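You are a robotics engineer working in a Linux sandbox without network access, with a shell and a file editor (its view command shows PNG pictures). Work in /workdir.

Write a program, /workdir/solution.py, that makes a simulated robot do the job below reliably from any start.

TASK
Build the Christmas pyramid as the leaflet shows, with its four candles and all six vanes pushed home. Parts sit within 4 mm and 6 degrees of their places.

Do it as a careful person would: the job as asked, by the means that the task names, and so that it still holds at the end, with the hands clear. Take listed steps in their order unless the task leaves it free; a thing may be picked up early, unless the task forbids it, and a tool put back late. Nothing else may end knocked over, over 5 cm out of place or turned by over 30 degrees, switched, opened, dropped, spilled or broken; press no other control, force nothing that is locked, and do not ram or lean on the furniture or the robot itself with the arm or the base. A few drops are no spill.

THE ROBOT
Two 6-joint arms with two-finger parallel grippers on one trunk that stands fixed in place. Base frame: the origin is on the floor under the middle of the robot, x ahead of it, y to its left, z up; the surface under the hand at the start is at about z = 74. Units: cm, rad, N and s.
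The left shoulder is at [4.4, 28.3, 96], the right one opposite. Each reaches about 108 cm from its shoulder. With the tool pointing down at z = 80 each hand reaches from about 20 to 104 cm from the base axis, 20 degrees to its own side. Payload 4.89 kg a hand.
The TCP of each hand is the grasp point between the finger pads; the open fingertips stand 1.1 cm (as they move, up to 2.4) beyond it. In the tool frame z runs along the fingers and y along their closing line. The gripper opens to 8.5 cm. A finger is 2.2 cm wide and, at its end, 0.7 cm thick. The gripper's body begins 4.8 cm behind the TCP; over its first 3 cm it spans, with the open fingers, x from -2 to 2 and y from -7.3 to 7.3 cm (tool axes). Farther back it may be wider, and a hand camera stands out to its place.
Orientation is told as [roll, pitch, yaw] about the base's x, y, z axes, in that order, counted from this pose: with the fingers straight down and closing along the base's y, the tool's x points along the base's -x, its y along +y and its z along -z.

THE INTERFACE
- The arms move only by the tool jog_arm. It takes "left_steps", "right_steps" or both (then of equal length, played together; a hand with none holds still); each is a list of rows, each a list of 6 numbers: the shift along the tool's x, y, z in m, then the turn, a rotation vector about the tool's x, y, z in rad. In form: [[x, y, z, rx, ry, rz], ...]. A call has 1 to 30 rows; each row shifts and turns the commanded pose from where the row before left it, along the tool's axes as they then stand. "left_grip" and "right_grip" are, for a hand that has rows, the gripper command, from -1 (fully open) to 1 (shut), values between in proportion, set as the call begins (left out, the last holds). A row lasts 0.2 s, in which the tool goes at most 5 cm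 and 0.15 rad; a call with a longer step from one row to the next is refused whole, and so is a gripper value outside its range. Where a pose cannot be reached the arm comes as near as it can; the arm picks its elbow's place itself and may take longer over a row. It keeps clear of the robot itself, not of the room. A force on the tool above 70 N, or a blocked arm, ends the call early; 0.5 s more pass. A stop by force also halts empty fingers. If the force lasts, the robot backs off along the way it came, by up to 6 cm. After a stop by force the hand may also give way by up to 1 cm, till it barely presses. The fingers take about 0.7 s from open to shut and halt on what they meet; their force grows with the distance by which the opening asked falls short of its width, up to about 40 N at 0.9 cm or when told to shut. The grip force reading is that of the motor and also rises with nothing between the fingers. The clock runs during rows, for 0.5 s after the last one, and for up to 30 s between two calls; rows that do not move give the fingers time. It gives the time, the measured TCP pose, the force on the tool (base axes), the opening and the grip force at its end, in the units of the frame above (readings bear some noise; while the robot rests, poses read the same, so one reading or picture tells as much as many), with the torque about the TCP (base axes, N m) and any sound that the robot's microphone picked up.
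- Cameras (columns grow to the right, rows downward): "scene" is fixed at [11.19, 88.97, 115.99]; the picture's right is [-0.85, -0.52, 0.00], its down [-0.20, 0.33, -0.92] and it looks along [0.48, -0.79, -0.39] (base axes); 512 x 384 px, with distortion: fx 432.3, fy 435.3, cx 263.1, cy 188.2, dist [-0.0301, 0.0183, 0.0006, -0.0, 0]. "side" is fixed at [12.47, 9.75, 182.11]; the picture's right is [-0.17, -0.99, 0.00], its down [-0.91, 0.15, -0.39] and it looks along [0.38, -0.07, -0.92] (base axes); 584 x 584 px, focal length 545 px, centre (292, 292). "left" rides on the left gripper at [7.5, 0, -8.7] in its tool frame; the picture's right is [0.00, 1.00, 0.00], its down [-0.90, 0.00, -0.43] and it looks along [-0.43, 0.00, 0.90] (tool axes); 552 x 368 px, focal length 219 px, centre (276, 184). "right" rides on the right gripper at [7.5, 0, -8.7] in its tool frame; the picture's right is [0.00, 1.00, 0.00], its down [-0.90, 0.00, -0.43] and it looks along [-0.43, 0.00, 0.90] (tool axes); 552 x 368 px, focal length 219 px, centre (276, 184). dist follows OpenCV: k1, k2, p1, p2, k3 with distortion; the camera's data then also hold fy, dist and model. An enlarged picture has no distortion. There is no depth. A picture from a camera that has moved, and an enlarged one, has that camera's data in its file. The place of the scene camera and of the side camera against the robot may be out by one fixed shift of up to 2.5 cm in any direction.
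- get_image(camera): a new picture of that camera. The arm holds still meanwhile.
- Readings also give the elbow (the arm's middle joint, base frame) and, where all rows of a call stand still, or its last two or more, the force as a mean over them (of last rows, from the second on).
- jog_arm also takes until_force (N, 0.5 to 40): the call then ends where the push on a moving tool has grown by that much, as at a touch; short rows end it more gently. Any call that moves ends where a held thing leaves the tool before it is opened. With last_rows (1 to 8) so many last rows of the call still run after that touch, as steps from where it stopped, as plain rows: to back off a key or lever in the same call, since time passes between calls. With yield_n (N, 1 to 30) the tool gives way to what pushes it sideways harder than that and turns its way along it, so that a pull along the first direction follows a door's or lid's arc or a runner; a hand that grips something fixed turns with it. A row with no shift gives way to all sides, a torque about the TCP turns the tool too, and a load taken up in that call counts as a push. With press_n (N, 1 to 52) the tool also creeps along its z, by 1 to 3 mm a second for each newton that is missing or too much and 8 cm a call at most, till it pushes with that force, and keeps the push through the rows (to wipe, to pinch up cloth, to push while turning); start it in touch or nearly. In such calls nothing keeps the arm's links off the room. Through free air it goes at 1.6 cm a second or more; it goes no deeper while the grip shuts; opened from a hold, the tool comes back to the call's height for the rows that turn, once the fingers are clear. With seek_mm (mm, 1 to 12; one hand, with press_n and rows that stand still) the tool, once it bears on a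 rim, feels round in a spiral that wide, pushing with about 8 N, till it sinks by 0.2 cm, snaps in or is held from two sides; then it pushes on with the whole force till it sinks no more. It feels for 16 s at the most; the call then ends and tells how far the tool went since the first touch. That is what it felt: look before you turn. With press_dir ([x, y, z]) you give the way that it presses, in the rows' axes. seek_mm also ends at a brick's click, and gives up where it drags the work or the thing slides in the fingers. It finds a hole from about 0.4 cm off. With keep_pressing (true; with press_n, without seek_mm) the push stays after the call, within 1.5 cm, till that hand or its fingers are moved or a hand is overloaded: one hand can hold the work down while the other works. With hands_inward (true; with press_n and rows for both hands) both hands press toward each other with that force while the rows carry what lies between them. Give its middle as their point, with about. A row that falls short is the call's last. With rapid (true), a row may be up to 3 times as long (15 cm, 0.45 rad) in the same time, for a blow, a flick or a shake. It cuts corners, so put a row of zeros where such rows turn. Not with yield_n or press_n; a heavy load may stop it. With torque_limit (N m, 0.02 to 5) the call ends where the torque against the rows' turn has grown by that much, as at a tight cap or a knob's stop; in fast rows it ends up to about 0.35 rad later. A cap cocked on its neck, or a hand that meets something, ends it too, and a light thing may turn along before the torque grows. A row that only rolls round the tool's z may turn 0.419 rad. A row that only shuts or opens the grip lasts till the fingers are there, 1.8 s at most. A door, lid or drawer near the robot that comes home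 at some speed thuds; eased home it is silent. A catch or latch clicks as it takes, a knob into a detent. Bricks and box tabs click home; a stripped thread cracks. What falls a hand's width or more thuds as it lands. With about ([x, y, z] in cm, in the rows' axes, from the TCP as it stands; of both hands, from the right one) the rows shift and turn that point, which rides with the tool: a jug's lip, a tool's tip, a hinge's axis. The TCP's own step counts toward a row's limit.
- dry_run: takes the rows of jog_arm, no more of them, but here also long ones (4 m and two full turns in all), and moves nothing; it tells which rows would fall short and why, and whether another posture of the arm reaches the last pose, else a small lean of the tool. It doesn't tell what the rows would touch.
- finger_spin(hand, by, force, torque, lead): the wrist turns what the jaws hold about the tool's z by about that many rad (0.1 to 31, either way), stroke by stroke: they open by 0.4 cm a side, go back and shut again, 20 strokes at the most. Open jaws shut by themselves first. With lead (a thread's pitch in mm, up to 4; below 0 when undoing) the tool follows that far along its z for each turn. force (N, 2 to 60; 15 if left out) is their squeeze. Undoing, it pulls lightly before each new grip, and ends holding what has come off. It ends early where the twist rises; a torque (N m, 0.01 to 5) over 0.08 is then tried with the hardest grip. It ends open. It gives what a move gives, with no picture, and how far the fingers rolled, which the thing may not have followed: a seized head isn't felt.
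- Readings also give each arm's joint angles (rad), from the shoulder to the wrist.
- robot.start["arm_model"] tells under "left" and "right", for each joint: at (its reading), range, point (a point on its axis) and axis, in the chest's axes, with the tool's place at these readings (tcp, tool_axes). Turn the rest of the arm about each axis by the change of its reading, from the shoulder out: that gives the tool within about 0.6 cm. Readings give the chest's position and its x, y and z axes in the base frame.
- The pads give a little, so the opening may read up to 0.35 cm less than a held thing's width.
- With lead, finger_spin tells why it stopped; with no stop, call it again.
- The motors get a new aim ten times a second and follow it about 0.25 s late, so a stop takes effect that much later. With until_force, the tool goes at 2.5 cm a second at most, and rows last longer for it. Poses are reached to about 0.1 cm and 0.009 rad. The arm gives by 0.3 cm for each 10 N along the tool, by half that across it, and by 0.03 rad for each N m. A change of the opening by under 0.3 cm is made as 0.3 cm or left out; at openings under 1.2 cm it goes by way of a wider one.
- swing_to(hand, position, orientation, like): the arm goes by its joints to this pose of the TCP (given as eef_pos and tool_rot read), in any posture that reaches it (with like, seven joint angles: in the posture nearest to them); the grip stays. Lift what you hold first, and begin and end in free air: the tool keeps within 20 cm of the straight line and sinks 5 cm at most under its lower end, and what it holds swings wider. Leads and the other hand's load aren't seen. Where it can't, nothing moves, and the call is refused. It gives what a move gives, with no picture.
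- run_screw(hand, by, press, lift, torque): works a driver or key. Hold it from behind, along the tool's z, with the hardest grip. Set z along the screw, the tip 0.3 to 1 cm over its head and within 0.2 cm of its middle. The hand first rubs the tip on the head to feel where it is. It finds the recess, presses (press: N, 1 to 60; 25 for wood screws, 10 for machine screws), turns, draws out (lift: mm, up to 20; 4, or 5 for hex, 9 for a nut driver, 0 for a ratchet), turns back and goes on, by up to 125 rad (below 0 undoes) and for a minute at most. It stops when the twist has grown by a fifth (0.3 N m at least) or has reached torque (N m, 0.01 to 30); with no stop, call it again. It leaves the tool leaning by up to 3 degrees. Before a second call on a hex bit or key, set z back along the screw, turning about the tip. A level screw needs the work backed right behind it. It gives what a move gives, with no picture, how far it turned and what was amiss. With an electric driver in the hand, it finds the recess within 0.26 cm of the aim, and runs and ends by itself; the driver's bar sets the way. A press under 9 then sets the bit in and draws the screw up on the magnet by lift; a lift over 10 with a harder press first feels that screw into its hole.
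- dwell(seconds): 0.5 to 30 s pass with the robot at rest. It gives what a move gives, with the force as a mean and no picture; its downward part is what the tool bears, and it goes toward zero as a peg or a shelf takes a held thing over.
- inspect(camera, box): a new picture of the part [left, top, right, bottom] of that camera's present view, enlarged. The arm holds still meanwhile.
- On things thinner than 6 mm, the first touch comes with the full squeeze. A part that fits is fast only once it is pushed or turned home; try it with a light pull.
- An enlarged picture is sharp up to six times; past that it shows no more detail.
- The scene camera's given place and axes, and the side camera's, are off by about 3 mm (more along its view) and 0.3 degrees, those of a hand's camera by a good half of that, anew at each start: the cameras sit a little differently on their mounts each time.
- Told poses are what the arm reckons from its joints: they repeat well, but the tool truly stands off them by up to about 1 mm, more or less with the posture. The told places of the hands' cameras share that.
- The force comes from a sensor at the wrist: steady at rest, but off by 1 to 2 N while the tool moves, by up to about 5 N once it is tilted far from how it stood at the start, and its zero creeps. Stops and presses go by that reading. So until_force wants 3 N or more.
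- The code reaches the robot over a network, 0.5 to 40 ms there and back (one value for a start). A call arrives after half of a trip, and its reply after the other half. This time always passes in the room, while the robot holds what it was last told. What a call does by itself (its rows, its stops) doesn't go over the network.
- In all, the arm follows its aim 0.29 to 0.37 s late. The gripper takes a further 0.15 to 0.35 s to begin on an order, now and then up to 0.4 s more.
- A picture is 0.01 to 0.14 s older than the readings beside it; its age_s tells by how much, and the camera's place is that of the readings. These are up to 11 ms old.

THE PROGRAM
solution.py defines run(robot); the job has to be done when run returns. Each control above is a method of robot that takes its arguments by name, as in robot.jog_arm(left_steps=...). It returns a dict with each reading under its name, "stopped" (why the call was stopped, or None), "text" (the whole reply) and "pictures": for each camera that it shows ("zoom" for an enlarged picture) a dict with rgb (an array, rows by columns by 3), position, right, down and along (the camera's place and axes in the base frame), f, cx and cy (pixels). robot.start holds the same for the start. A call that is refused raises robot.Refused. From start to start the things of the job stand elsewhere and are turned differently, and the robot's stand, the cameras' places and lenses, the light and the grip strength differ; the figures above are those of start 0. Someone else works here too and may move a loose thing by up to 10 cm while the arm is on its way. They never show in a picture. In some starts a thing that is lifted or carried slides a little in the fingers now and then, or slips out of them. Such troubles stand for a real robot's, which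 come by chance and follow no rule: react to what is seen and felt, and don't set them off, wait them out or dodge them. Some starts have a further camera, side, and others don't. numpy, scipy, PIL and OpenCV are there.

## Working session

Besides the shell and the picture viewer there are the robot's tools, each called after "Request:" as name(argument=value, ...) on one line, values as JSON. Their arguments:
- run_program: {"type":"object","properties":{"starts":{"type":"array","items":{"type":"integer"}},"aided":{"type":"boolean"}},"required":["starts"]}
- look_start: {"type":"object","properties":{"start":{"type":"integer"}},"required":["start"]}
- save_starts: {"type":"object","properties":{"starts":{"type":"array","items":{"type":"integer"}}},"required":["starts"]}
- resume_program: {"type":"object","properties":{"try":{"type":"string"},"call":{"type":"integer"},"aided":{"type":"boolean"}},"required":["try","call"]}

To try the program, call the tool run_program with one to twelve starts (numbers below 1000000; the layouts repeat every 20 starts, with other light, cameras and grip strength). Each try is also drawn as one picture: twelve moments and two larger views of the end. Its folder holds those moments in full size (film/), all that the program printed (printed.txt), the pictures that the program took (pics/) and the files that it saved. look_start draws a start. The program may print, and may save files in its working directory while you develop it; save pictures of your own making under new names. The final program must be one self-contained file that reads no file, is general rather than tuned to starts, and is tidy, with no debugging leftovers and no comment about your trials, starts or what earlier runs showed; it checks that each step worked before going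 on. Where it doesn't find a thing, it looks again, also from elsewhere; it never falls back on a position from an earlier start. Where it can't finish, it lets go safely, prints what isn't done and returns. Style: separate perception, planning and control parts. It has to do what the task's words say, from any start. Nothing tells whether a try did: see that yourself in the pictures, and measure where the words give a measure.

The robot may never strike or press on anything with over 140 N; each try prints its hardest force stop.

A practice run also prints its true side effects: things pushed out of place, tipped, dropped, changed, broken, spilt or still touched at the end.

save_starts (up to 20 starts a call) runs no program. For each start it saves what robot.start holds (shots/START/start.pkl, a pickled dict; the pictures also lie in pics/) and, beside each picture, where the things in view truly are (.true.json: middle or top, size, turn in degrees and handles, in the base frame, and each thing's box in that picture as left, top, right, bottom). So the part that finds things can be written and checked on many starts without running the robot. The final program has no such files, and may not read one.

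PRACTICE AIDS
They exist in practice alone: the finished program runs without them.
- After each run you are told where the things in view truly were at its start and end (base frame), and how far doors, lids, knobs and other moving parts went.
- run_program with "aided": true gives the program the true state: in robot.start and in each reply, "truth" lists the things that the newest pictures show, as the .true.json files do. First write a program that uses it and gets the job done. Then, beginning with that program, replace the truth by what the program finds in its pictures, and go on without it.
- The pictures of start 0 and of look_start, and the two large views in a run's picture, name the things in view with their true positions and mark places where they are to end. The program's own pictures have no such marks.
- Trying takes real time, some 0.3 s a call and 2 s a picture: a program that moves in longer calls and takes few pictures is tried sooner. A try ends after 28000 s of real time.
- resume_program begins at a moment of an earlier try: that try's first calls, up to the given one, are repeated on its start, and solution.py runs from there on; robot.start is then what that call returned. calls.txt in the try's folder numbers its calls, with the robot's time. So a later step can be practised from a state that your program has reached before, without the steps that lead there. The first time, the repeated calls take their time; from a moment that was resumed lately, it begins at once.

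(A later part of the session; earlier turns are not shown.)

```bash
cd /workdir; python3 -c "
import json,pickle,glob
for i in range(20):
    th={}
    for f in glob.glob(f'shots/{i}/pics/*.true.json'):
        for t in json.load(open(f))['things']:
            th[(t['name'],tuple(t['centre']))]=t
    d=pickle.load(open(f'shots/{i}/start.pkl','rb'))
    p=d['pictures']
    print('---',i,d['left_eef_pos'],d['right_eef_pos'],p['scene']['position'],p['side']['position'], d['chest position'], p['left']['f'],p['right']['f'],p['left']['rgb'].shape)
    cnt={}
    for (n,c),t in sorted(th.items()):
        cnt[n]=cnt.get(n,0)+1
        if cnt[n]<=1 or (n=='rotor vane' and cnt[n]==6): print('  ',n,c,t['size'],t['yaw'],t['tilt'],t['foot_top_z'],{k:v for k,v in t.items() if k not in ('name','centre','size','yaw','tilt','foot_top_z','box')} or '')
"
```

```text
--- 0 [66.8, 21.48, 105.24] [64.05, -40.22, 102.69] [ 11.19  88.97 115.99] [ 12.47   9.75 182.11] [-0.0, -0.01, 96.0] 219.2 219.2 (368, 552, 3)
   cross beam (43.1, 47.1, 74.6) [19.0, 2.8, 1.2] 3.0 0 [74.0, 75.2] 
   pyramid base (47.8, -2.6, 75.7) [23.2, 23.2, 3.4] -86.0 0 [74.0, 77.4] 
   pyramid turntable (66.8, 38.4, 82.2) [10.0, 9.8, 16.7] 115.0 20 [72.1, 92.3] 
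   rotor hub (37.4, -30.7, 77.5) [6.9, 6.9, 5.4] 148.0 0 [74.8, 80.2] 
   rotor vane (44.9, -26.4, 78.0) [11.4, 4.3, 2.5] 104.0 17 [75.2, 80.9] 
   rotor vane (61.8, -34.6, 78.0) [11.4, 4.3, 2.5] -76.0 17 [75.2, 80.9] 
   thin candle (47.5, 34.6, 78.3) [1.4, 1.4, 7.4] -179.0 0 [74.6, 82.0] 
   turned pillar (60.8, 22.9, 81.3) [2.2, 2.2, 13.5] -179.0 0 [74.6, 88.1] 
--- 1 [55.14, 9.76, 107.55] [57.96, -32.86, 107.88] [ -2.73 118.69 119.14] [  6.25   1.04 180.49] [-0.01, 0.0, 96.01] 219.2 219.2 (368, 552, 3)
   cross beam (50.7, 45.3, 74.6) [19.0, 2.8, 1.2] 175.0 0 [74.0, 75.2] 
   pyramid base (55.1, -1.3, 75.7) [23.2, 23.2, 3.4] -81.0 0 [74.0, 77.4] 
   pyramid turntable (35.8, 24.8, 82.4) [10.0, 9.8, 16.7] -12.0 0 [74.0, 90.8] 
   rotor hub (38.1, -44.0, 76.7) [6.9, 6.9, 5.4] 37.0 0 [74.0, 79.4] 
   rotor vane (53.1, -23.3, 78.0) [11.4, 4.3, 2.5] 92.0 17 [75.2, 80.9] 
   rotor vane (67.9, -34.9, 78.0) [11.4, 4.3, 2.5] -88.0 17 [75.2, 80.9] 
   thin candle (46.4, 29.7, 78.3) [1.4, 1.4, 7.4] -180.0 0 [74.6, 82.0] 
   turned pillar (59.4, 24.0, 81.3) [2.2, 2.2, 13.5] -180.0 0 [74.6, 88.1] 
--- 2 [55.43, 8.31, 106.84] [55.25, -47.32, 108.79] [  9.57  82.45 122.81] [ 12.74  -8.99 183.04] [0.0, 0.01, 96.0] 219.2 219.2 (368, 552, 3)
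   cross beam (32.0, 23.6, 74.6) [19.0, 2.8, 1.2] -108.0 0 [74.0, 75.2] 
   pyramid base (44.8, -7.1, 75.7) [23.2, 23.2, 3.4] -78.0 0 [74.0, 77.4] 
   pyramid turntable (51.5, 41.0, 82.4) [10.0, 9.8, 16.7] 174.0 0 [74.0, 90.8] 
   rotor hub (35.1, -39.6, 77.5) [6.9, 6.9, 5.4] -175.0 0 [74.8, 80.2] 
   rotor vane (41.7, -33.0, 78.0) [11.4, 4.3, 2.5] 95.0 17 [75.2, 80.9] 
   rotor vane (57.2, -43.6, 78.0) [11.4, 4.3, 2.5] -85.0 17 [75.2, 80.9] 
   thin candle (40.5, 11.9, 78.3) [1.4, 1.4, 7.4] -180.0 0 [74.6, 82.0] 
   turned pillar (53.5, 12.0, 81.3) [2.2, 2.2, 13.5] 180.0 0 [74.6, 88.1] 
--- 3 [63.9, 19.17, 98.19] [70.65, -32.0, 102.61] [ 33.9  -82.2  116.96] [ 20.06   1.29 186.43] [0.0, 0.0, 95.99] 219.2 219.2 (368, 552, 3)
   cross beam (25.2, 31.5, 74.6) [19.0, 2.8, 1.2] -73.0 0 [74.0, 75.2] 
   pyramid base (41.7, 4.8, 75.7) [23.2, 23.2, 3.4] -85.0 0 [74.0, 77.4] 
   pyramid turntable (27.6, 51.4, 82.4) [10.0, 9.8, 16.7] 54.0 0 [74.0, 90.8] 
   rotor hub (33.3, -22.8, 77.5) [6.9, 6.9, 5.4] 176.0 0 [74.8, 80.2] 
   rotor vane (40.1, -29.2, 78.0) [11.4, 4.3, 2.5] -94.0 17 [75.2, 80.9] 
   rotor vane (55.3, -18.2, 78.0) [11.4, 4.3, 2.5] 86.0 17 [75.2, 80.9] 
   thin candle (35.5, 21.9, 78.3) [1.4, 1.4, 7.4] 180.0 0 [74.6, 82.0] 
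   turned pillar (48.5, 22.0, 81.3) [2.2, 2.2, 13.5] 180.0 0 [74.6, 88.1] 
--- 4 [69.54, 25.08, 101.44] [51.21, -22.8, 108.68] [ 32.17 -88.13 110.09] [ 16.16  -3.35 188.1 ] [0.0, 0.01, 95.99] 219.2 219.2 (368, 552, 3)
   cross beam (23.3, 39.9, 74.6) [19.0, 2.8, 1.2] 101.0 0 [74.0, 75.2] 
   pyramid base (44.1, 6.0, 75.7) [23.2, 23.2, 3.4] 90.0 0 [74.0, 77.4] 
   pyramid turntable (55.0, 49.1, 82.3) [10.0, 9.8, 16.7] -110.0 20 [72.2, 92.3] 
   rotor hub (25.3, -11.1, 76.7) [6.9, 6.9, 5.4] 78.0 0 [74.0, 79.4] 
   rotor vane (36.0, -22.9, 78.0) [11.4, 4.3, 2.5] 100.0 17 [75.2, 80.9] 
   rotor vane (52.3, -32.1, 78.0) [11.4, 4.3, 2.5] -80.0 17 [75.2, 80.9] 
   thin candle (41.7, 42.0, 78.3) [1.4, 1.4, 7.4] -179.0 0 [74.6, 82.0] 
   turned pillar (55.0, 30.3, 81.3) [2.2, 2.2, 13.5] -179.0 0 [74.6, 88.1] 
--- 5 [54.29, 13.94, 105.5] [70.47, -37.23, 98.96] [ -9.81  77.89 120.97] [ 15.18  -5.32 182.29] [-0.0, -0.0, 96.01] 219.2 219.2 (368, 552, 3)
   cross beam (26.8, 27.7, 74.6) [19.0, 2.8, 1.2] 68.0 0 [74.0, 75.2] 
   pyramid base (41.5, 1.1, 75.7) [23.2, 23.2, 3.4] -91.0 0 [74.0, 77.4] 
   pyramid turntable (61.2, 40.5, 82.1) [10.0, 9.8, 16.7] 98.0 16 [72.3, 91.9] 
   rotor hub (35.6, -28.6, 77.5) [6.9, 6.9, 5.4] -169.0 0 [74.8, 80.2] 
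   rotor vane (41.6, -21.4, 78.0) [11.4, 4.3, 2.5] 101.0 17 [75.2, 80.9] 
   rotor vane (57.9, -30.5, 78.0) [11.4, 4.3, 2.5] -79.0 17 [75.2, 80.9] 
   thin candle (38.0, 22.9, 78.3) [1.4, 1.4, 7.4] 175.0 0 [74.6, 82.0] 
   turned pillar (50.9, 21.9, 81.3) [2.2, 2.2, 13.5] 175.0 0 [74.6, 88.1] 
--- 6 [71.06, 28.81, 100.27] [62.19, -32.34, 107.03] [  7.63 -83.04 121.03] [  2.47  -9.29 179.99] [-0.01, -0.0, 95.99] 219.2 219.2 (368, 552, 3)
   cross beam (26.8, 29.1, 74.6) [19.0, 2.8, 1.2] 73.0 0 [74.0, 75.2] 
   pyramid base (42.2, 3.7, 75.7) [23.2, 23.2, 3.4] 93.0 0 [74.0, 77.4] 
   pyramid turntable (63.8, 39.9, 82.1) [10.0, 9.8, 16.7] 179.0 17 [72.4, 91.8] 
   rotor hub (32.2, -29.4, 77.5) [6.9, 6.9, 5.4] -168.0 0 [74.8, 80.2] 
   rotor vane (38.1, -22.0, 78.0) [11.4, 4.3, 2.5] 102.0 17 [75.2, 80.9] 
   rotor vane (54.6, -30.9, 78.0) [11.4, 4.3, 2.5] -78.0 17 [75.2, 80.9] 
   thin candle (38.3, 25.9, 78.3) [1.4, 1.4, 7.4] 164.0 0 [74.6, 82.0] 
   turned pillar (50.8, 22.4, 81.3) [2.2, 2.2, 13.5] 164.0 0 [74.6, 88.1] 
--- 7 [60.18, 21.64, 104.9] [52.18, -20.57, 105.51] [ -1.96 122.27 134.67] [ 12.02  14.6  180.95] [0.0, -0.0, 96.0] 219.2 219.2 (368, 552, 3)
   cross beam (40.1, 48.7, 74.6) [19.0, 2.8, 1.2] -90.0 0 [74.0, 75.2] 
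   pyramid base (49.2, 2.0, 75.7) [23.2, 23.2, 3.4] 87.0 0 [74.0, 77.4] 
   pyramid turntable (67.3, 42.7, 82.1) [10.0, 9.8, 16.7] 118.0 16 [72.5, 91.8] 
   rotor hub (39.2, -24.3, 77.5) [6.9, 6.9, 5.4] 168.0 0 [74.8, 80.2] 
   rotor vane (47.3, -22.4, 78.0) [11.4, 4.3, 2.5] 93.0 17 [75.2, 80.9] 
   rotor vane (62.4, -33.5, 78.0) [11.4, 4.3, 2.5] -87.0 17 [75.2, 80.9] 
   thin candle (46.2, 42.1, 78.3) [1.4, 1.4, 7.4] -178.0 0 [74.6, 82.0] 
   turned pillar (59.7, 30.7, 81.3) [2.2, 2.2, 13.5] -178.0 0 [74.6, 88.1] 
--- 8 [55.05, 10.54, 107.76] [63.93, -48.72, 104.18] [  8.08 -96.27 115.55] [ 13.08  -2.44 191.07] [-0.01, -0.02, 96.01] 219.2 219.2 (368, 552, 3)
   cross beam (28.6, 22.2, 74.6) [19.0, 2.8, 1.2] -108.0 0 [74.0, 75.2] 
   pyramid base (38.1, -6.2, 75.7) [23.2, 23.2, 3.4] -89.0 0 [74.0, 77.4] 
   pyramid turntable (60.7, 39.9, 82.1) [10.0, 9.8, 16.7] 158.0 17 [72.2, 92.0] 
   rotor hub (29.9, -27.8, 77.5) [6.9, 6.9, 5.4] -99.0 0 [74.8, 80.2] 
   rotor vane (34.7, -39.9, 78.0) [11.4, 4.3, 2.5] -113.0 17 [75.2, 80.9] 
   rotor vane (52.6, -34.3, 78.0) [11.4, 4.3, 2.5] 67.0 17 [75.2, 80.9] 
   thin candle (41.0, 15.1, 78.3) [1.4, 1.4, 7.4] 170.0 0 [74.6, 82.0] 
   turned pillar (53.8, 12.9, 81.3) [2.2, 2.2, 13.5] 170.0 0 [74.6, 88.1] 
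--- 9 [70.88, 32.7, 103.36] [68.12, -17.39, 98.8] [  6.74  81.75 128.66] [ 18.23 -23.81 179.76] [0.01, 0.01, 95.99] 219.2 219.2 (368, 552, 3)
   cross beam (26.2, 32.8, 74.6) [19.0, 2.8, 1.2] -99.0 0 [74.0, 75.2] 
   pyramid base (48.2, 5.0, 75.7) [23.2, 23.2, 3.4] -2.0 0 [74.0, 77.4] 
   pyramid turntable (64.0, 33.0, 82.4) [10.0, 9.8, 16.7] -172.0 0 [74.0, 90.8] 
   rotor hub (25.6, 10.2, 76.7) [6.9, 6.9, 5.4] 122.0 0 [74.0, 79.4] 
   rotor vane (41.1, -21.6, 78.0) [11.4, 4.3, 2.5] 105.0 17 [75.2, 80.9] 
   rotor vane (58.1, -29.4, 78.0) [11.4, 4.3, 2.5] -75.0 17 [75.2, 80.9] 
   thin candle (33.7, 41.1, 78.3) [1.4, 1.4, 7.4] -177.0 0 [74.6, 82.0] 
   turned pillar (47.3, 29.8, 81.3) [2.2, 2.2, 13.5] -177.0 0 [74.6, 88.1] 
--- 10 [66.15, 36.58, 104.02] [53.09, -18.01, 107.56] [ 27.8  102.16 124.34] [ 17.71  13.23 183.82] [0.01, 0.0, 95.98] 219.2 219.2 (368, 552, 3)
   cross beam (51.5, 38.7, 74.6) [19.0, 2.8, 1.2] -58.0 0 [74.0, 75.2] 
   pyramid base (64.6, 5.5, 75.7) [23.2, 23.2, 3.4] -77.0 0 [74.0, 77.4] 
   pyramid turntable (79.5, 55.2, 82.1) [10.0, 9.8, 16.7] -7.0 17 [72.7, 91.5] 
   rotor hub (50.8, -17.2, 77.5) [6.9, 6.9, 5.4] -122.0 0 [74.8, 80.2] 
   rotor vane (57.6, -29.1, 78.0) [11.4, 4.3, 2.5] -101.0 17 [75.2, 80.9] 
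   rotor vane (74.1, -20.2, 78.0) [11.4, 4.3, 2.5] 79.0 17 [75.2, 80.9] 
   thin candle (63.1, 47.0, 78.3) [1.4, 1.4, 7.4] -177.0 0 [74.6, 82.0] 
   turned pillar (76.6, 35.6, 81.3) [2.2, 2.2, 13.5] -177.0 0 [74.6, 88.1] 
--- 11 [55.44, 8.09, 107.06] [51.22, -37.04, 98.06] [ 10.33  73.55 121.62] [ 21.67 -18.39 179.95] [-0.01, -0.02, 95.98] 219.2 219.2 (368, 552, 3)
   cross beam (26.8, 14.2, 74.6) [19.0, 2.8, 1.2] -89.0 0 [74.0, 75.2] 
   pyramid base (42.3, -3.6, 75.7) [23.2, 23.2, 3.4] -86.0 0 [74.0, 77.4] 
   pyramid turntable (63.6, 29.6, 82.4) [10.0, 9.8, 16.7] 6.0 0 [74.0, 90.7] 
   rotor hub (58.1, -29.0, 76.7) [6.9, 6.9, 5.4] -102.0 0 [74.0, 79.4] 
   rotor vane (30.4, -39.6, 78.0) [11.4, 4.3, 2.5] -106.0 17 [75.2, 80.9] 
   rotor vane (47.6, -32.1, 78.0) [11.4, 4.3, 2.5] 74.0 17 [75.2, 80.9] 
   thin candle (34.8, 18.1, 78.3) [1.4, 1.4, 7.4] 180.0 0 [74.6, 82.0] 
   turned pillar (47.8, 18.1, 81.3) [2.2, 2.2, 13.5] 180.0 0 [74.6, 88.1] 
--- 12 [59.2, 18.89, 105.38] [56.75, -22.63, 101.02] [ 22.7   90.51 124.81] [ 75.03  21.45 186.79] [0.01, -0.01, 96.0] 219.2 219.2 (368, 552, 3)
   cross beam (55.7, 57.5, 74.6) [19.0, 2.8, 1.2] 173.0 0 [74.0, 75.2] 
   pyramid base (64.2, 4.2, 75.7) [23.2, 23.2, 3.4] -165.0 0 [74.0, 77.4] 
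   pyramid turntable (83.2, 44.1, 82.1) [10.0, 9.8, 16.7] -160.0 17 [72.1, 92.1] 
   rotor hub (83.1, -32.8, 76.7) [6.9, 6.9, 5.4] -164.0 0 [74.0, 79.4] 
   rotor vane (59.0, -29.8, 78.0) [11.4, 4.3, 2.5] -90.0 17 [75.2, 80.9] 
   rotor vane (73.5, -17.8, 78.0) [11.4, 4.3, 2.5] 90.0 17 [75.2, 80.9] 
   thin candle (58.1, 28.7, 78.3) [1.4, 1.4, 7.4] 171.0 0 [74.6, 82.0] 
   turned pillar (71.0, 26.8, 81.3) [2.2, 2.2, 13.5] 171.0 0 [74.6, 88.1] 
--- 13 [55.0, 29.15, 108.25] [59.12, -21.46, 104.12] [ 40.37  95.33 108.23] [ 35.29  -1.66 180.47] [0.01, -0.01, 96.01] 219.2 219.2 (368, 552, 3)
   cross beam (51.6, 32.3, 74.6) [19.0, 2.8, 1.2] -82.0 0 [74.0, 75.2] 
   pyramid base (68.9, 6.5, 75.7) [23.2, 23.2, 3.4] -174.0 0 [74.0, 77.4] 
   pyramid turntable (71.7, 43.3, 83.0) [10.0, 9.8, 16.7] 176.0 0 [74.6, 91.4] 
   rotor hub (51.3, -30.6, 76.7) [6.9, 6.9, 5.4] -96.0 0 [74.0, 79.4] 
   rotor vane (59.5, -26.0, 78.0) [11.4, 4.3, 2.5] -90.0 17 [75.2, 80.9] 
   rotor vane (73.9, -14.0, 78.0) [11.4, 4.3, 2.5] 90.0 17 [75.2, 80.9] 
   thin candle (60.0, 27.0, 78.3) [1.4, 1.4, 7.4] 176.0 0 [74.6, 82.0] 
   turned pillar (73.0, 26.2, 81.3) [2.2, 2.2, 13.5] 176.0 0 [74.6, 88.1] 
--- 14 [51.33, 22.53, 105.4] [47.98, -29.02, 108.96] [   1.   -105.84  137.91] [-11.4   -0.27 211.45] [-0.01, -0.01, 95.99] 219.2 219.2 (368, 552, 3)
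   cross beam (25.2, 26.6, 74.6) [19.0, 2.8, 1.2] -83.0 0 [74.0, 75.2] 
   pyramid base (40.4, 2.1, 75.7) [23.2, 23.2, 3.4] -89.0 0 [74.0, 77.4] 
   pyramid turntable (51.8, 45.4, 82.3) [10.0, 9.8, 16.7] 73.0 20 [72.4, 92.1] 
   rotor hub (33.1, -24.5, 77.5) [6.9, 6.9, 5.4] -177.0 0 [74.8, 80.2] 
   rotor vane (40.0, -18.1, 78.0) [11.4, 4.3, 2.5] 93.0 17 [75.2, 80.9] 
   rotor vane (55.0, -29.2, 78.0) [11.4, 4.3, 2.5] -87.0 17 [75.2, 80.9] 
   thin candle (38.0, 21.5, 78.3) [1.4, 1.4, 7.4] 173.0 0 [74.6, 82.0] 
   turned pillar (50.9, 19.9, 81.3) [2.2, 2.2, 13.5] 173.0 0 [74.6, 88.1] 
--- 15 [62.48, 26.03, 103.61] [57.67, -27.98, 105.2] [ -1.41 124.66 129.54] [  5.82  -5.95 183.61] [-0.01, 0.0, 95.99] 219.2 219.2 (368, 552, 3)
   cross beam (26.9, 39.4, 74.6) [19.0, 2.8, 1.2] 82.0 0 [74.0, 75.2] 
   pyramid base (42.7, -0.5, 75.7) [23.2, 23.2, 3.4] -89.0 0 [74.0, 77.4] 
   pyramid turntable (61.3, 38.0, 82.2) [10.0, 9.8, 16.7] 27.0 19 [72.2, 92.2] 
   rotor hub (24.5, -18.1, 76.7) [6.9, 6.9, 5.4] -158.0 0 [74.0, 79.4] 
   rotor vane (31.4, -34.2, 78.0) [11.4, 4.3, 2.5] -93.0 17 [75.2, 80.9] 
   rotor vane (46.4, -23.1, 78.0) [11.4, 4.3, 2.5] 87.0 17 [75.2, 80.9] 
   thin candle (41.7, 38.2, 78.3) [1.4, 1.4, 7.4] -177.0 0 [74.6, 82.0] 
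   turned pillar (55.3, 26.9, 81.3) [2.2, 2.2, 13.5] -177.0 0 [74.6, 88.1] 
--- 16 [57.03, 26.4, 100.41] [52.61, -19.24, 106.67] [ 38.18 106.23 105.81] [ 79.91  47.1  215.06] [-0.01, 0.01, 96.01] 219.2 219.2 (368, 552, 3)
   cross beam (42.0, 40.9, 74.6) [19.0, 2.8, 1.2] 94.0 0 [74.0, 75.2] 
   pyramid base (50.3, 6.6, 75.7) [23.2, 23.2, 3.4] -172.0 0 [74.0, 77.4] 
   pyramid turntable (62.6, 53.2, 82.1) [10.0, 9.8, 16.7] -139.0 16 [72.4, 91.8] 
   rotor hub (45.7, -21.2, 77.5) [6.9, 6.9, 5.4] 169.0 0 [74.8, 80.2] 
   rotor vane (51.7, -28.4, 78.0) [11.4, 4.3, 2.5] -100.0 17 [75.2, 80.9] 
   rotor vane (68.1, -19.2, 78.0) [11.4, 4.3, 2.5] 80.0 17 [75.2, 80.9] 
   thin candle (53.7, 43.2, 78.3) [1.4, 1.4, 7.4] -174.0 0 [74.6, 82.0] 
   turned pillar (68.0, 32.8, 81.3) [2.2, 2.2, 13.5] -174.0 0 [74.6, 88.1] 
--- 17 [54.65, 12.38, 102.84] [57.26, -24.92, 102.58] [ 43.45 103.84 108.98] [ 20.4   -2.51 187.57] [-0.01, 0.01, 95.99] 219.2 219.2 (368, 552, 3)
   cross beam (31.0, 31.1, 74.6) [19.0, 2.8, 1.2] -98.0 0 [74.0, 75.2] 
   pyramid base (44.5, 4.7, 75.7) [23.2, 23.2, 3.4] -91.0 0 [74.0, 77.4] 
   pyramid turntable (39.8, 55.2, 82.4) [10.0, 9.8, 16.7] 10.0 0 [74.0, 90.8] 
   rotor hub (37.2, -25.2, 77.5) [6.9, 6.9, 5.4] 155.0 0 [74.8, 80.2] 
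   rotor vane (41.2, -33.7, 78.0) [11.4, 4.3, 2.5] -115.0 17 [75.2, 80.9] 
   rotor vane (59.3, -28.9, 78.0) [11.4, 4.3, 2.5] 65.0 17 [75.2, 80.9] 
   thin candle (40.5, 21.9, 78.3) [1.4, 1.4, 7.4] 180.0 0 [74.6, 82.0] 
   turned pillar (53.5, 22.0, 81.3) [2.2, 2.2, 13.5] 180.0 0 [74.6, 88.1] 
--- 18 [56.91, 24.91, 103.37] [53.2, -26.58, 99.28] [ 18.41 102.91 112.95] [ 11.88  -4.47 185.08] [0.0, 0.01, 96.01] 219.2 219.2 (368, 552, 3)
   cross beam (24.0, 33.3, 74.6) [19.0, 2.8, 1.2] 104.0 0 [74.0, 75.2] 
   pyramid base (45.8, 2.6, 75.7) [23.2, 23.2, 3.4] 80.0 0 [74.0, 77.4] 
   pyramid turntable (46.4, 51.1, 82.1) [10.0, 9.8, 16.7] 162.0 17 [72.2, 92.0] 
   rotor hub (25.2, -28.6, 77.5) [6.9, 6.9, 5.4] -170.0 0 [74.8, 80.2] 
   rotor vane (31.2, -21.4, 78.0) [11.4, 4.3, 2.5] 100.0 17 [75.2, 80.9] 
   rotor vane (47.6, -30.6, 78.0) [11.4, 4.3, 2.5] -80.0 17 [75.2, 80.9] 
   thin candle (32.0, 41.6, 78.3) [1.4, 1.4, 7.4] -176.0 0 [74.6, 82.0] 
   turned pillar (45.8, 30.5, 81.3) [2.2, 2.2, 13.5] -176.0 0 [74.6, 88.1] 
--- 19 [57.03, 26.2, 104.5] [71.94, -31.95, 100.35] [   5.56 -110.58  145.8 ] [ 16.27   7.94 187.05] [0.01, 0.02, 95.99] 219.2 219.2 (368, 552, 3)
   cross beam (39.3, 31.8, 74.6) [19.0, 2.8, 1.2] -104.0 0 [74.0, 75.2] 
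   pyramid base (49.0, 4.2, 75.7) [23.2, 23.2, 3.4] -89.0 0 [74.0, 77.4] 
   pyramid turntable (75.7, 43.1, 82.1) [10.0, 9.8, 16.7] 115.0 16 [72.5, 91.7] 
   rotor hub (37.4, -19.6, 77.5) [6.9, 6.9, 5.4] 159.0 0 [74.8, 80.2] 
   rotor vane (41.9, -27.8, 78.0) [11.4, 4.3, 2.5] -111.0 17 [75.2, 80.9] 
   rotor vane (59.7, -21.8, 78.0) [11.4, 4.3, 2.5] 69.0 17 [75.2, 80.9] 
   thin candle (53.3, 22.3, 78.3) [1.4, 1.4, 7.4] 177.0 0 [74.6, 82.0] 
   turned pillar (66.3, 21.7, 81.3) [2.2, 2.2, 13.5] 177.0 0 [74.6, 88.1] 
```

```bash
cd /workdir; cat > solution.py <<'EOF'
import numpy as np, time
def run(robot):
    print(dir(robot))
    r=robot.inspect(camera='side', box=[220,75,445,230]); print(r['text']); print({k:(v.shape if k=='rgb' else v) for k,v in r['pictures']['zoom'].items()})
    for i in range(3):
        for j in range(3):
            x=225+j*68; y=92+i*40
            robot.inspect(camera='side', box=[x,y,x+80,y+52])
    robot.inspect(camera='side', box=[270,265,390,385])
    robot.inspect(camera='side', box=[380,205,540,375])
    robot.inspect(camera='scene', box=[120,140,320,290])
    robot.inspect(camera='scene', box=[280,110,430,220])
    r=robot.jog_arm(left_steps=[[0,0,-0.02,0,0,0]])
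    print(r['text']); print(r.keys(), r['pictures'].keys())
EOF
```

```text
(no output)
```

Request:
run_program(starts=[0])

```text
start 0: the program ran to its end; ended at 1 s after 15 calls; force stops 0; side effects: none; picture: runs/002_start0/film.png
truly, at the start (base frame, cm): pyramid base middle [47.8, -2.6, 75.7], turned -86.0 degrees; pyramid turntable middle [66.8, 38.4, 82.2], turned 115.0 degrees; turned pillar middle [60.8, 22.9, 81.3], turned -179.0 degrees; turned pillar middle [61.0, 16.4, 81.3], turned -179.0 degrees; thin candle middle [47.5, 34.6, 78.3], turned -179.0 degrees; thin candle middle [47.7, 28.4, 78.3], turned -179.0 degrees; thin candle middle [47.8, 22.2, 78.3], turned -179.0 degrees; thin candle middle [48.0, 16.0, 78.3], turned -179.0 degrees; cross beam middle [43.1, 47.1, 74.6], turned 3.0 degrees; rotor hub middle [37.4, -30.7, 77.5], turned 148.0 degrees; rotor vane middle [44.9, -26.4, 78.0], turned 104.0 degrees; rotor vane middle [51.9, -24.6, 78.0], turned 104.0 degrees; rotor vane middle [58.9, -22.9, 78.0], turned 104.0 degrees; rotor vane middle [47.8, -38.0, 78.0], turned -76.0 degrees; rotor vane middle [54.8, -36.3, 78.0], turned -76.0 degrees; rotor vane middle [61.8, -34.6, 78.0], turned -76.0 degrees
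truly, at the end (base frame, cm): pyramid base middle [47.8, -2.6, 75.7], turned -86.0 degrees; pyramid turntable middle [66.8, 38.4, 82.2], turned 115.0 degrees; turned pillar middle [60.8, 22.9, 81.3], turned -179.0 degrees; turned pillar middle [61.0, 16.4, 81.3], turned -179.0 degrees; thin candle middle [47.5, 34.6, 78.3], turned -179.0 degrees; thin candle middle [47.7, 28.4, 78.3], turned -179.0 degrees; thin candle middle [47.8, 22.2, 78.3], turned -179.0 degrees; thin candle middle [48.0, 16.0, 78.3], turned -179.0 degrees; cross beam middle [43.1, 47.1, 74.6], turned 3.0 degrees; rotor hub middle [37.4, -30.7, 77.5], turned 148.0 degrees; rotor vane middle [44.9, -26.4, 78.0], turned 104.0 degrees; rotor vane middle [51.9, -24.6, 78.0], turned 104.0 degrees; rotor vane middle [58.9, -22.9, 78.0], turned 104.0 degrees; rotor vane middle [47.8, -38.0, 78.0], turned -76.0 degrees; rotor vane middle [54.8, -36.3, 78.0], turned -76.0 degrees; rotor vane middle [61.8, -34.6, 78.0], turned -76.0 degrees
['Refused', '__class__', '__copy__', '__deepcopy__', '__delattr__', '__dict__', '__dir__', '__doc__', '__eq__', '__firstlineno__', '__format__', '__ge__', '__getattr__', '__getattribute__', '__getstate__', '__gt__', '__hash__', '__init__', '__init_subclass__', '__le__', '__lt__', '__module__', '__ne__', '__new__', '__reduce__', '__reduce_ex__', '__repr__', '__setattr__', '__sizeof__', '__static_attributes__', '__str__', '__subclasshook__', '__weakref__', '_answer', '_n', 'start']
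2.60 times; it has an f, cx and cy of its own
{'position': array([ 12.47,   9.75, 182.11]), 'right': array([-0.1679, -0.9858,  0.    ]), 'down': array([-0.9087,  0.1548, -0.3876]), 'along': array([ 0.3821, -0.0651, -0.9218]), 'f': 1414.4, 'cx': 186.9, 'cy': 654.1, 'age_s': 0.108, 'rgb': (584, 584, 3)}
time: 1.1
left_eef_pos: [66.83, 21.47, 107.25]
left_tool_rot: [0.0, 0.0, 0.0]
left_ft_force: [-0.2, -0.1, -0.1]
left_wrist_torque: [0.03, -0.03, -0.01]
left_gripper_width: 8.52
left_gripper_force: 0.1
left_joint angles: [0.115, 0.332, 0.0, 1.36, 1.691, 1.571, 0.115]
left_elbow: [19.71, 39.69, 136.2]
right_eef_pos: [64.05, -40.22, 102.69]
right_tool_rot: [0.0, 0.0, 0.0]
right_ft_force: [0.0, -0.1, -0.3]
right_wrist_torque: [0.02, 0.01, 0.0]
right_gripper_width: 8.52
right_gripper_force: 0.0
right_joint angles: [-0.202, 0.209, 0.0, 1.637, 1.847, 1.571, -0.202]
right_elbow: [14.8, -43.12, 137.61]
left joints allow a turn about the tool's z of: [3.142, -2.793]
chest position: [0.01, -0.01, 96.0]
chest axes: [[1.0, 0.0, -0.0001], [0.0, 1.0, 0.0], [0.0001, 0.0, 1.0]]
dict_keys(['stopped', 'text', 'time', 'left_eef_pos', 'left_tool_rot', 'left_ft_force', 'left_wrist_torque', 'left_gripper_width', 'left_gripper_force', 'left_joint angles', 'left_elbow', 'right_eef_pos', 'right_tool_rot', 'right_ft_force', 'right_wrist_torque', 'right_gripper_width', 'right_gripper_force', 'right_joint angles', 'right_elbow', "left joints allow a turn about the tool's z of", 'chest position', 'chest axes', 'pictures']) dict_keys([])
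```

```bash
cd /workdir; ls -R runs/002_start0; cat runs/002_start0/calls.txt; python3 -c "
from PIL import Image
import glob
fs=sorted(glob.glob('runs/002_start0/pics/*zoom*.png'))
print(fs)
im=Image.new('RGB',(584*3,584*3))
for k,f in enumerate(fs[1:10]):
    im.paste(Image.open(f),((k%3)*584,(k//3)*584))
im.save('tmp/a.png')
im=Image.new('RGB',(584*2,584*2))
for k,f in enumerate(fs[10:14]):
    im.paste(Image.open(f),((k%2)*584,(k//2)*584))
im.save('tmp/b.png')
"
```

```text
runs/002_start0:
calls.txt
film
film.png
pics
printed.txt
solution.py

runs/002_start0/film:
00_0s.png
01_0s.png
02_0s.png
03_0s.png
04_0s.png
05_0s.png
06_1s.png
07_1s.png
08_1s.png
09_1s.png
10_1s.png
11_1s.png

runs/002_start0/pics:
000_left.json
000_left.png
000_right.json
000_right.png
000_scene.json
000_scene.png
000_side.json
000_side.png
001_zoom.json
001_zoom.png
002_zoom.json
002_zoom.png
003_zoom.json
003_zoom.png
004_zoom.json
004_zoom.png
005_zoom.json
005_zoom.png
006_zoom.json
006_zoom.png
007_zoom.json
007_zoom.png
008_zoom.json
008_zoom.png
009_zoom.json
009_zoom.png
010_zoom.json
010_zoom.png
011_zoom.json
011_zoom.png
012_zoom.json
012_zoom.png
013_zoom.json
013_zoom.png
014_zoom.json
014_zoom.png
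1 0.1 s inspect
2 0.1 s inspect
3 0.1 s inspect
4 0.1 s inspect
5 0.1 s inspect
6 0.1 s inspect
7 0.2 s inspect
8 0.2 s inspect
9 0.2 s inspect
10 0.2 s inspect
11 0.2 s inspect
12 0.2 s inspect
13 0.3 s inspect
14 0.3 s inspect
15 1.1 s jog_arm
['runs/002_start0/pics/001_zoom.png', 'runs/002_start0/pics/002_zoom.png', 'runs/002_start0/pics/003_zoom.png', 'runs/002_start0/pics/004_zoom.png', 'runs/002_start0/pics/005_zoom.png', 'runs/002_start0/pics/006_zoom.png', 'runs/002_start0/pics/007_zoom.png', 'runs/002_start0/pics/008_zoom.png', 'runs/002_start0/pics/009_zoom.png', 'runs/002_start0/pics/010_zoom.png', 'runs/002_start0/pics/011_zoom.png', 'runs/002_start0/pics/012_zoom.png', 'runs/002_start0/pics/013_zoom.png', 'runs/002_start0/pics/014_zoom.png']
```

View /workdir/tmp/a.png

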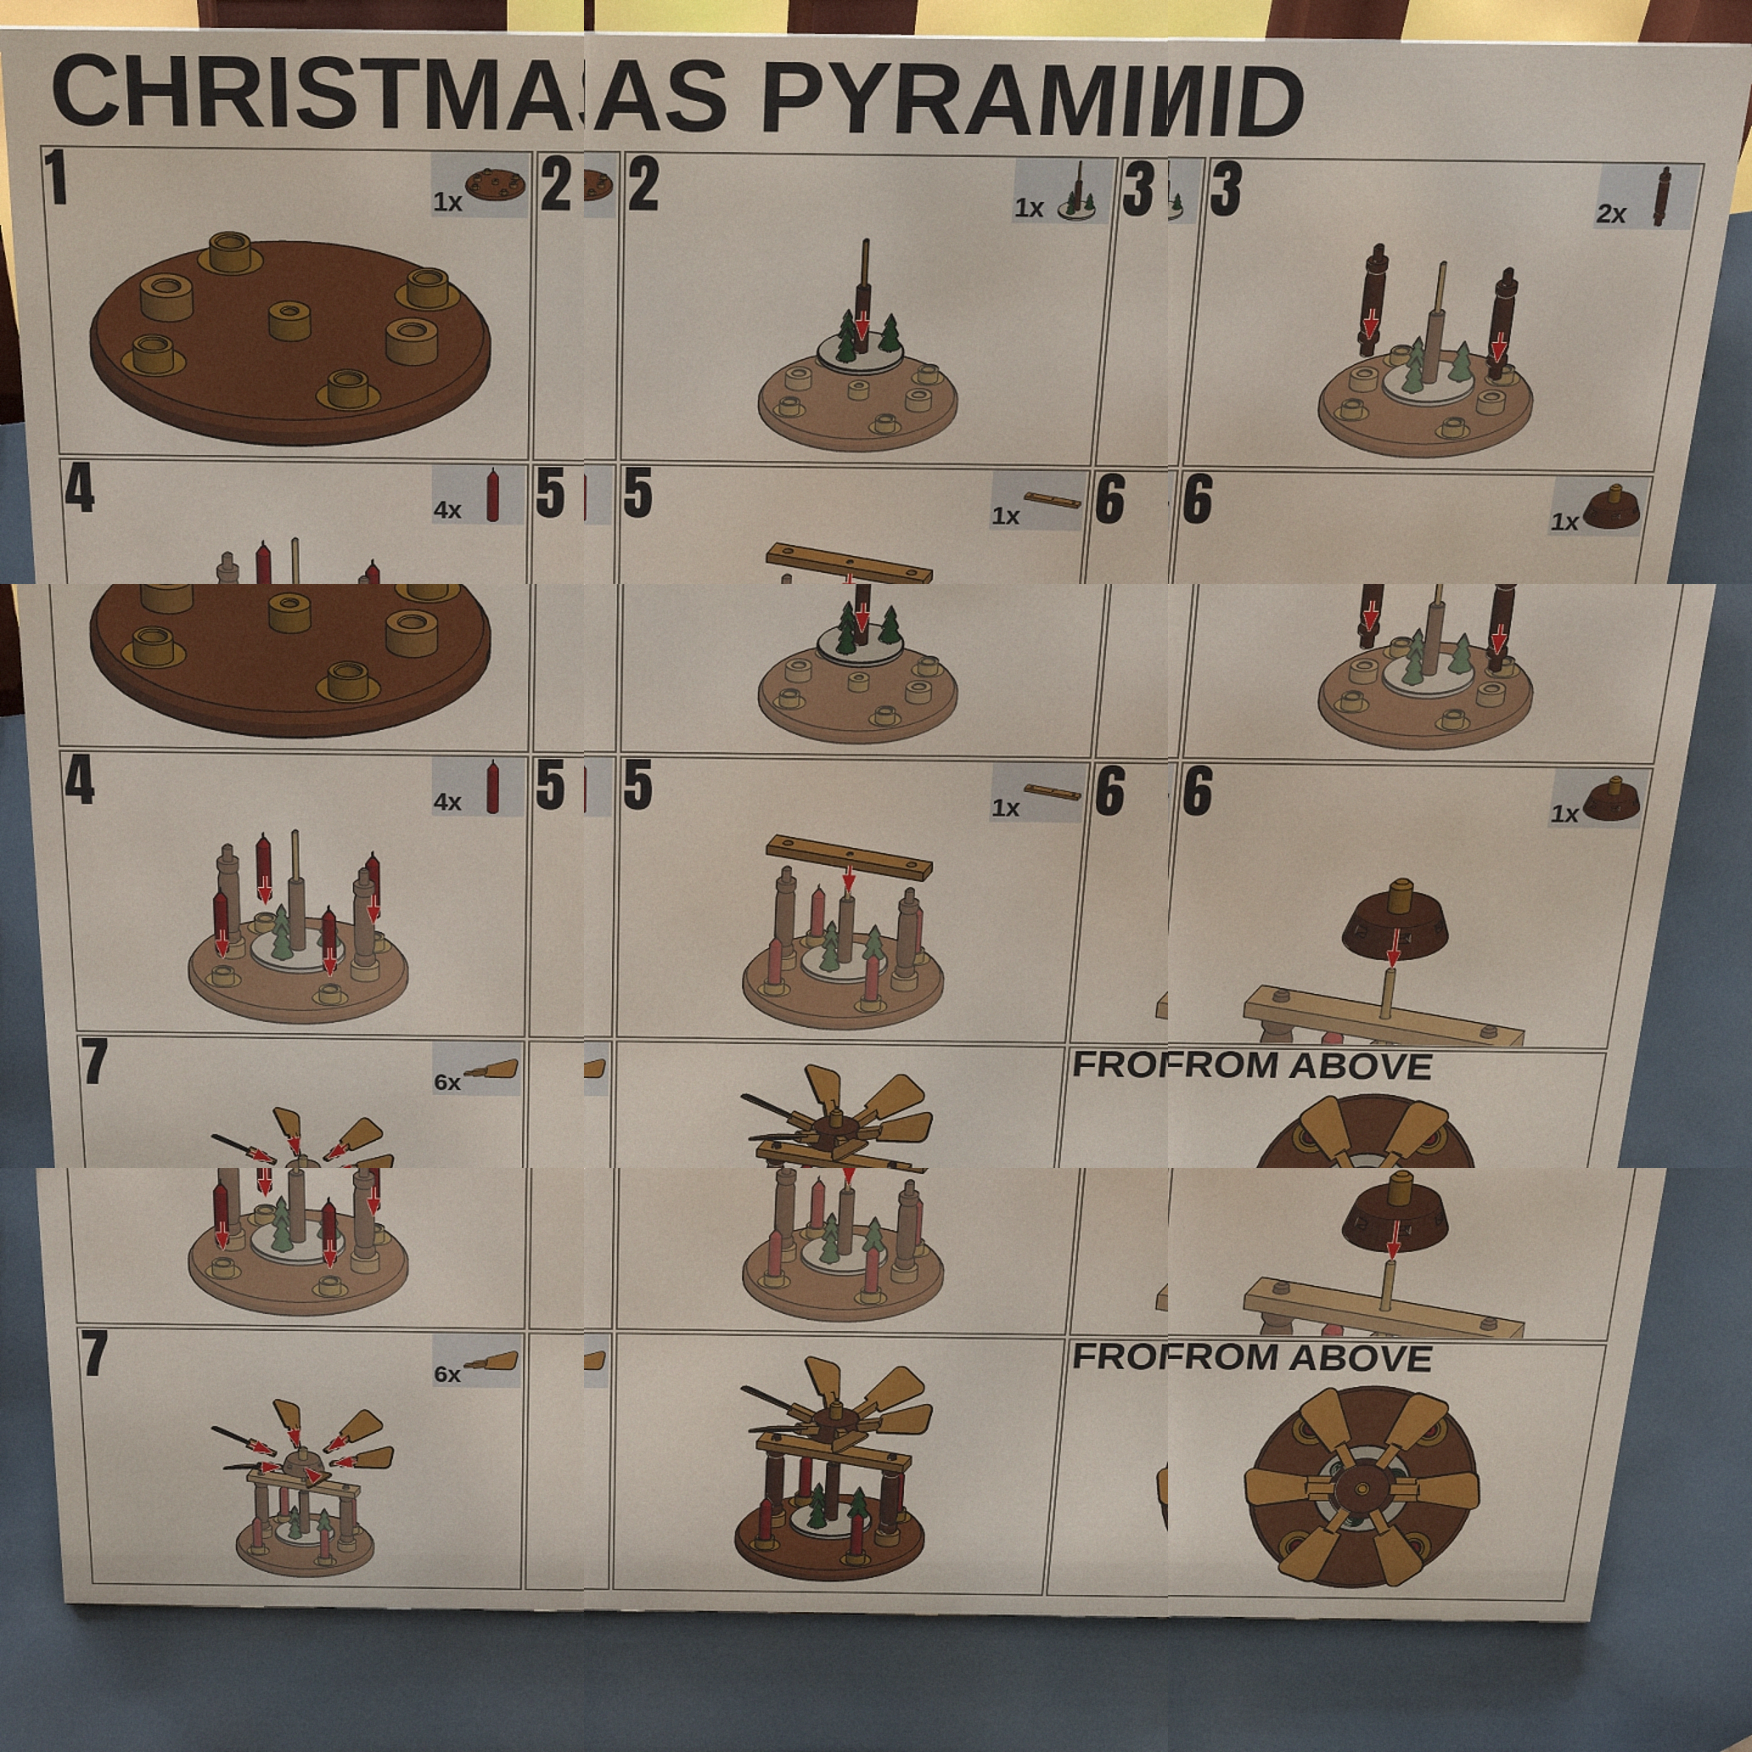

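View /workdir/tmp/b.png

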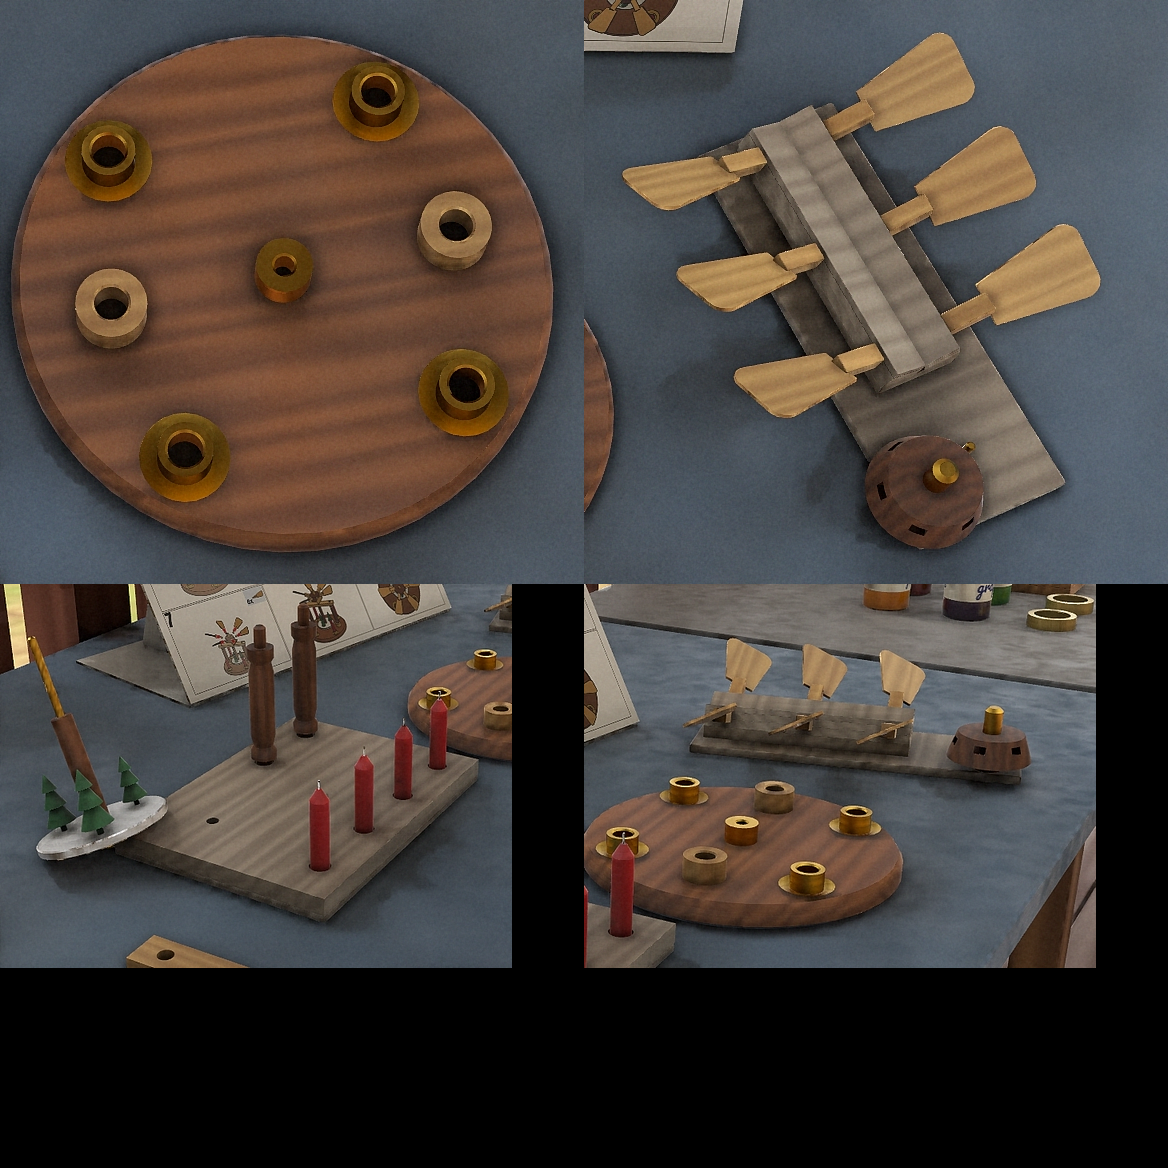

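```bash
mkdir -p /workdir/dev; cd /workdir; cat > dev/exlib.py <<'EOF'
import numpy as np, time, pickle, os
from scipy.spatial.transform import Rotation as Rot
R0=np.diag([-1.,1,-1])
def rpy2R(r): return Rot.from_euler('xyz',r).as_matrix()@R0
def R2rpy(R): return Rot.from_matrix(R@R0.T).as_euler('xyz')
def Rz(a): return Rot.from_rotvec([0,0,a]).as_matrix()
CAMP=np.array([7.5,0,-8.7]); a=np.arctan2(.4290,.9033)
CAMR=np.array([[0,1,0],[-np.cos(a),0,-np.sin(a)],[-np.sin(a),0,np.cos(a)]]).T
class B:
    def __init__(s,robot):
        s.robot=robot; s.r=robot.start; s.cmd={h:s.pose(h) for h in('left','right')}; s.n=0
    def pose(s,h): return np.array(s.r[h+'_eef_pos'],float),rpy2R(s.r[h+'_tool_rot'])
    def rows(s,h,p,R,step=4.,ang=.14,n=None):
        p0,Ra=s.pose(h)
        rv=Rot.from_matrix(Ra.T@R).as_rotvec()
        n=n or max(1,int(np.ceil(max(np.linalg.norm(p-p0)/step,np.linalg.norm(rv)/ang))))
        out=[];Rc=Ra
        for i in range(n):
            out.append(list(Rc.T@(p-p0)/n/100)+list(rv/n)); Rc=Rc@Rot.from_rotvec(rv/n).as_matrix()
        return [[float(x) for x in o] for o in out]
    def go(s,h,p,R=None,step=4.,ang=.14,n=None,pad=0,**kw):
        R=s.pose(h)[1] if R is None else R
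        p=np.array(p,float)
        rows=s.rows(h,p,R,step,ang,n)+[[0.]*6]*pad
        if 'grip' in kw: kw[h+'_grip']=kw.pop('grip')
        for i in range(0,len(rows),30):
            s.r=s.robot.jog_arm(**{h+'_steps':rows[i:i+30]},**kw)
            if s.r['stopped']: print('STOP',s.r['stopped']); break
        q,Q=s.pose(h)
        e=np.linalg.norm(q-p); ea=np.linalg.norm(Rot.from_matrix(Q.T@R).as_rotvec())
        if e>.15 or ea>.02: print('off',h,np.round(q-p,2),round(ea,3))
        return s.r
    def grip(s,h,g,n=1):
        s.r=s.robot.jog_arm(**{h+'_steps':[[0.]*6]*n,h+'_grip':g}); return s.r
    def lookpose(s,target,dist,az,el):
        # camera looks at the target along azimuth az, downward by el (deg)
        az,el=np.radians([az,el])
        al=np.array([np.cos(az)*np.cos(el),np.sin(az)*np.cos(el),-np.sin(el)])
        right=np.array([-np.sin(az),np.cos(az),0]); down=np.cross(al,right)
        Rc=np.c_[right,down,al]; R=Rc@CAMR.T
        return np.array(target)-dist*al-R@CAMP,R
    def proj(s,h,P):
        p,R=s.pose(h); v=(R@CAMR).T@(np.array(P)-p-R@CAMP)
        return 276+219.2*v[0]/v[2],184+219.2*v[1]/v[2],v[2]
    def zoom(s,h,P,size,tag=''):
        u,v,d=s.proj(h,P); hh=max(size/d*219.2/2,184/6); w=hh*1.5
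        box=[int(max(0,u-w)),int(max(0,v-hh)),int(min(552,u+w)),int(min(368,v+hh))]
        r=s.robot.inspect(camera=h,box=box); s.save(r['pictures']['zoom'],h,tag); return r['pictures']['zoom']
    def pic(s,h,tag=''):
        r=s.robot.get_image(camera=h); s.save(r['pictures'][h],h,tag); return r['pictures'][h]
    def save(s,pic,h,tag):
        s.n+=1
        d=dict(pic); d['tag']=tag; d['hand']=h
        if h in('left','right'): d['pose']=s.pose(h); d['width']=s.r[h+'_gripper_width']
        pickle.dump(d,open(f'v{s.n:03d}_{tag}.pkl','wb'))
    def show(s,h,msg=''):
        r=s.r; print(msg,r['time'],r[h+'_eef_pos'],r[h+'_tool_rot'],'F',r[h+'_ft_force'],'T',r[h+'_wrist_torque'],'w',r[h+'_gripper_width'],r[h+'_gripper_force'],r['stopped'])
EOF
cat > dev/ex1.py <<'EOF'
def run(robot):
    print(os.getcwd())
    b=B(robot); t=time.time()
    base=[47.8,-2.6,76.5]
    # base from the right hand, several views
    for az,el in ((0,65),(0,90),(90,65),(170,65),(60,40)):
        b.go('right',*b.lookpose(base,26,az,el)); b.show('right')
        b.zoom('right',base,25,'base')
    b.go('right',*b.lookpose(base,26,0,65))
    hub=[37.4,-30.7,77.5]
    for az,el in ((0,65),(0,90),(-45,45),(-90,45)):
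        b.go('right',*b.lookpose(hub,19,az,el)); b.show('right')
        b.zoom('right',hub,8,'hub')
    v=[51.9,-24.6,78.0]
    for az,el in ((14,65),(14,90),(14,45),(-76,45),(-76,65)):
        b.go('right',*b.lookpose(v,20,az,el)); b.show('right')
        b.zoom('right',v,10,'vane')
    print(time.time()-t)
    beam=[43.1,47.1,74.6]
    for az,el in ((90,90),(90,55)):
        b.go('left',*b.lookpose(beam,26,az,el)); b.show('left')
        b.zoom('left',beam,14,'beam')
    tt=[66.8,38.4,82.2]
    for az,el in ((0,55),(-65,45),(-65,70)):
        b.go('left',*b.lookpose(tt,27,az,el)); b.show('left')
        b.zoom('left',tt,18,'tt')
    b.go('left',*b.lookpose([60.8,22.9,82],27,0,45))
    b.zoom('left',[60.8,20,82],13,'pillar')
    b.zoom('left',[47.8,22,78.5],8,'candle')
    print(time.time()-t)
EOF
cat dev/exlib.py dev/ex1.py > solution.py
```

```text
(no output)
```

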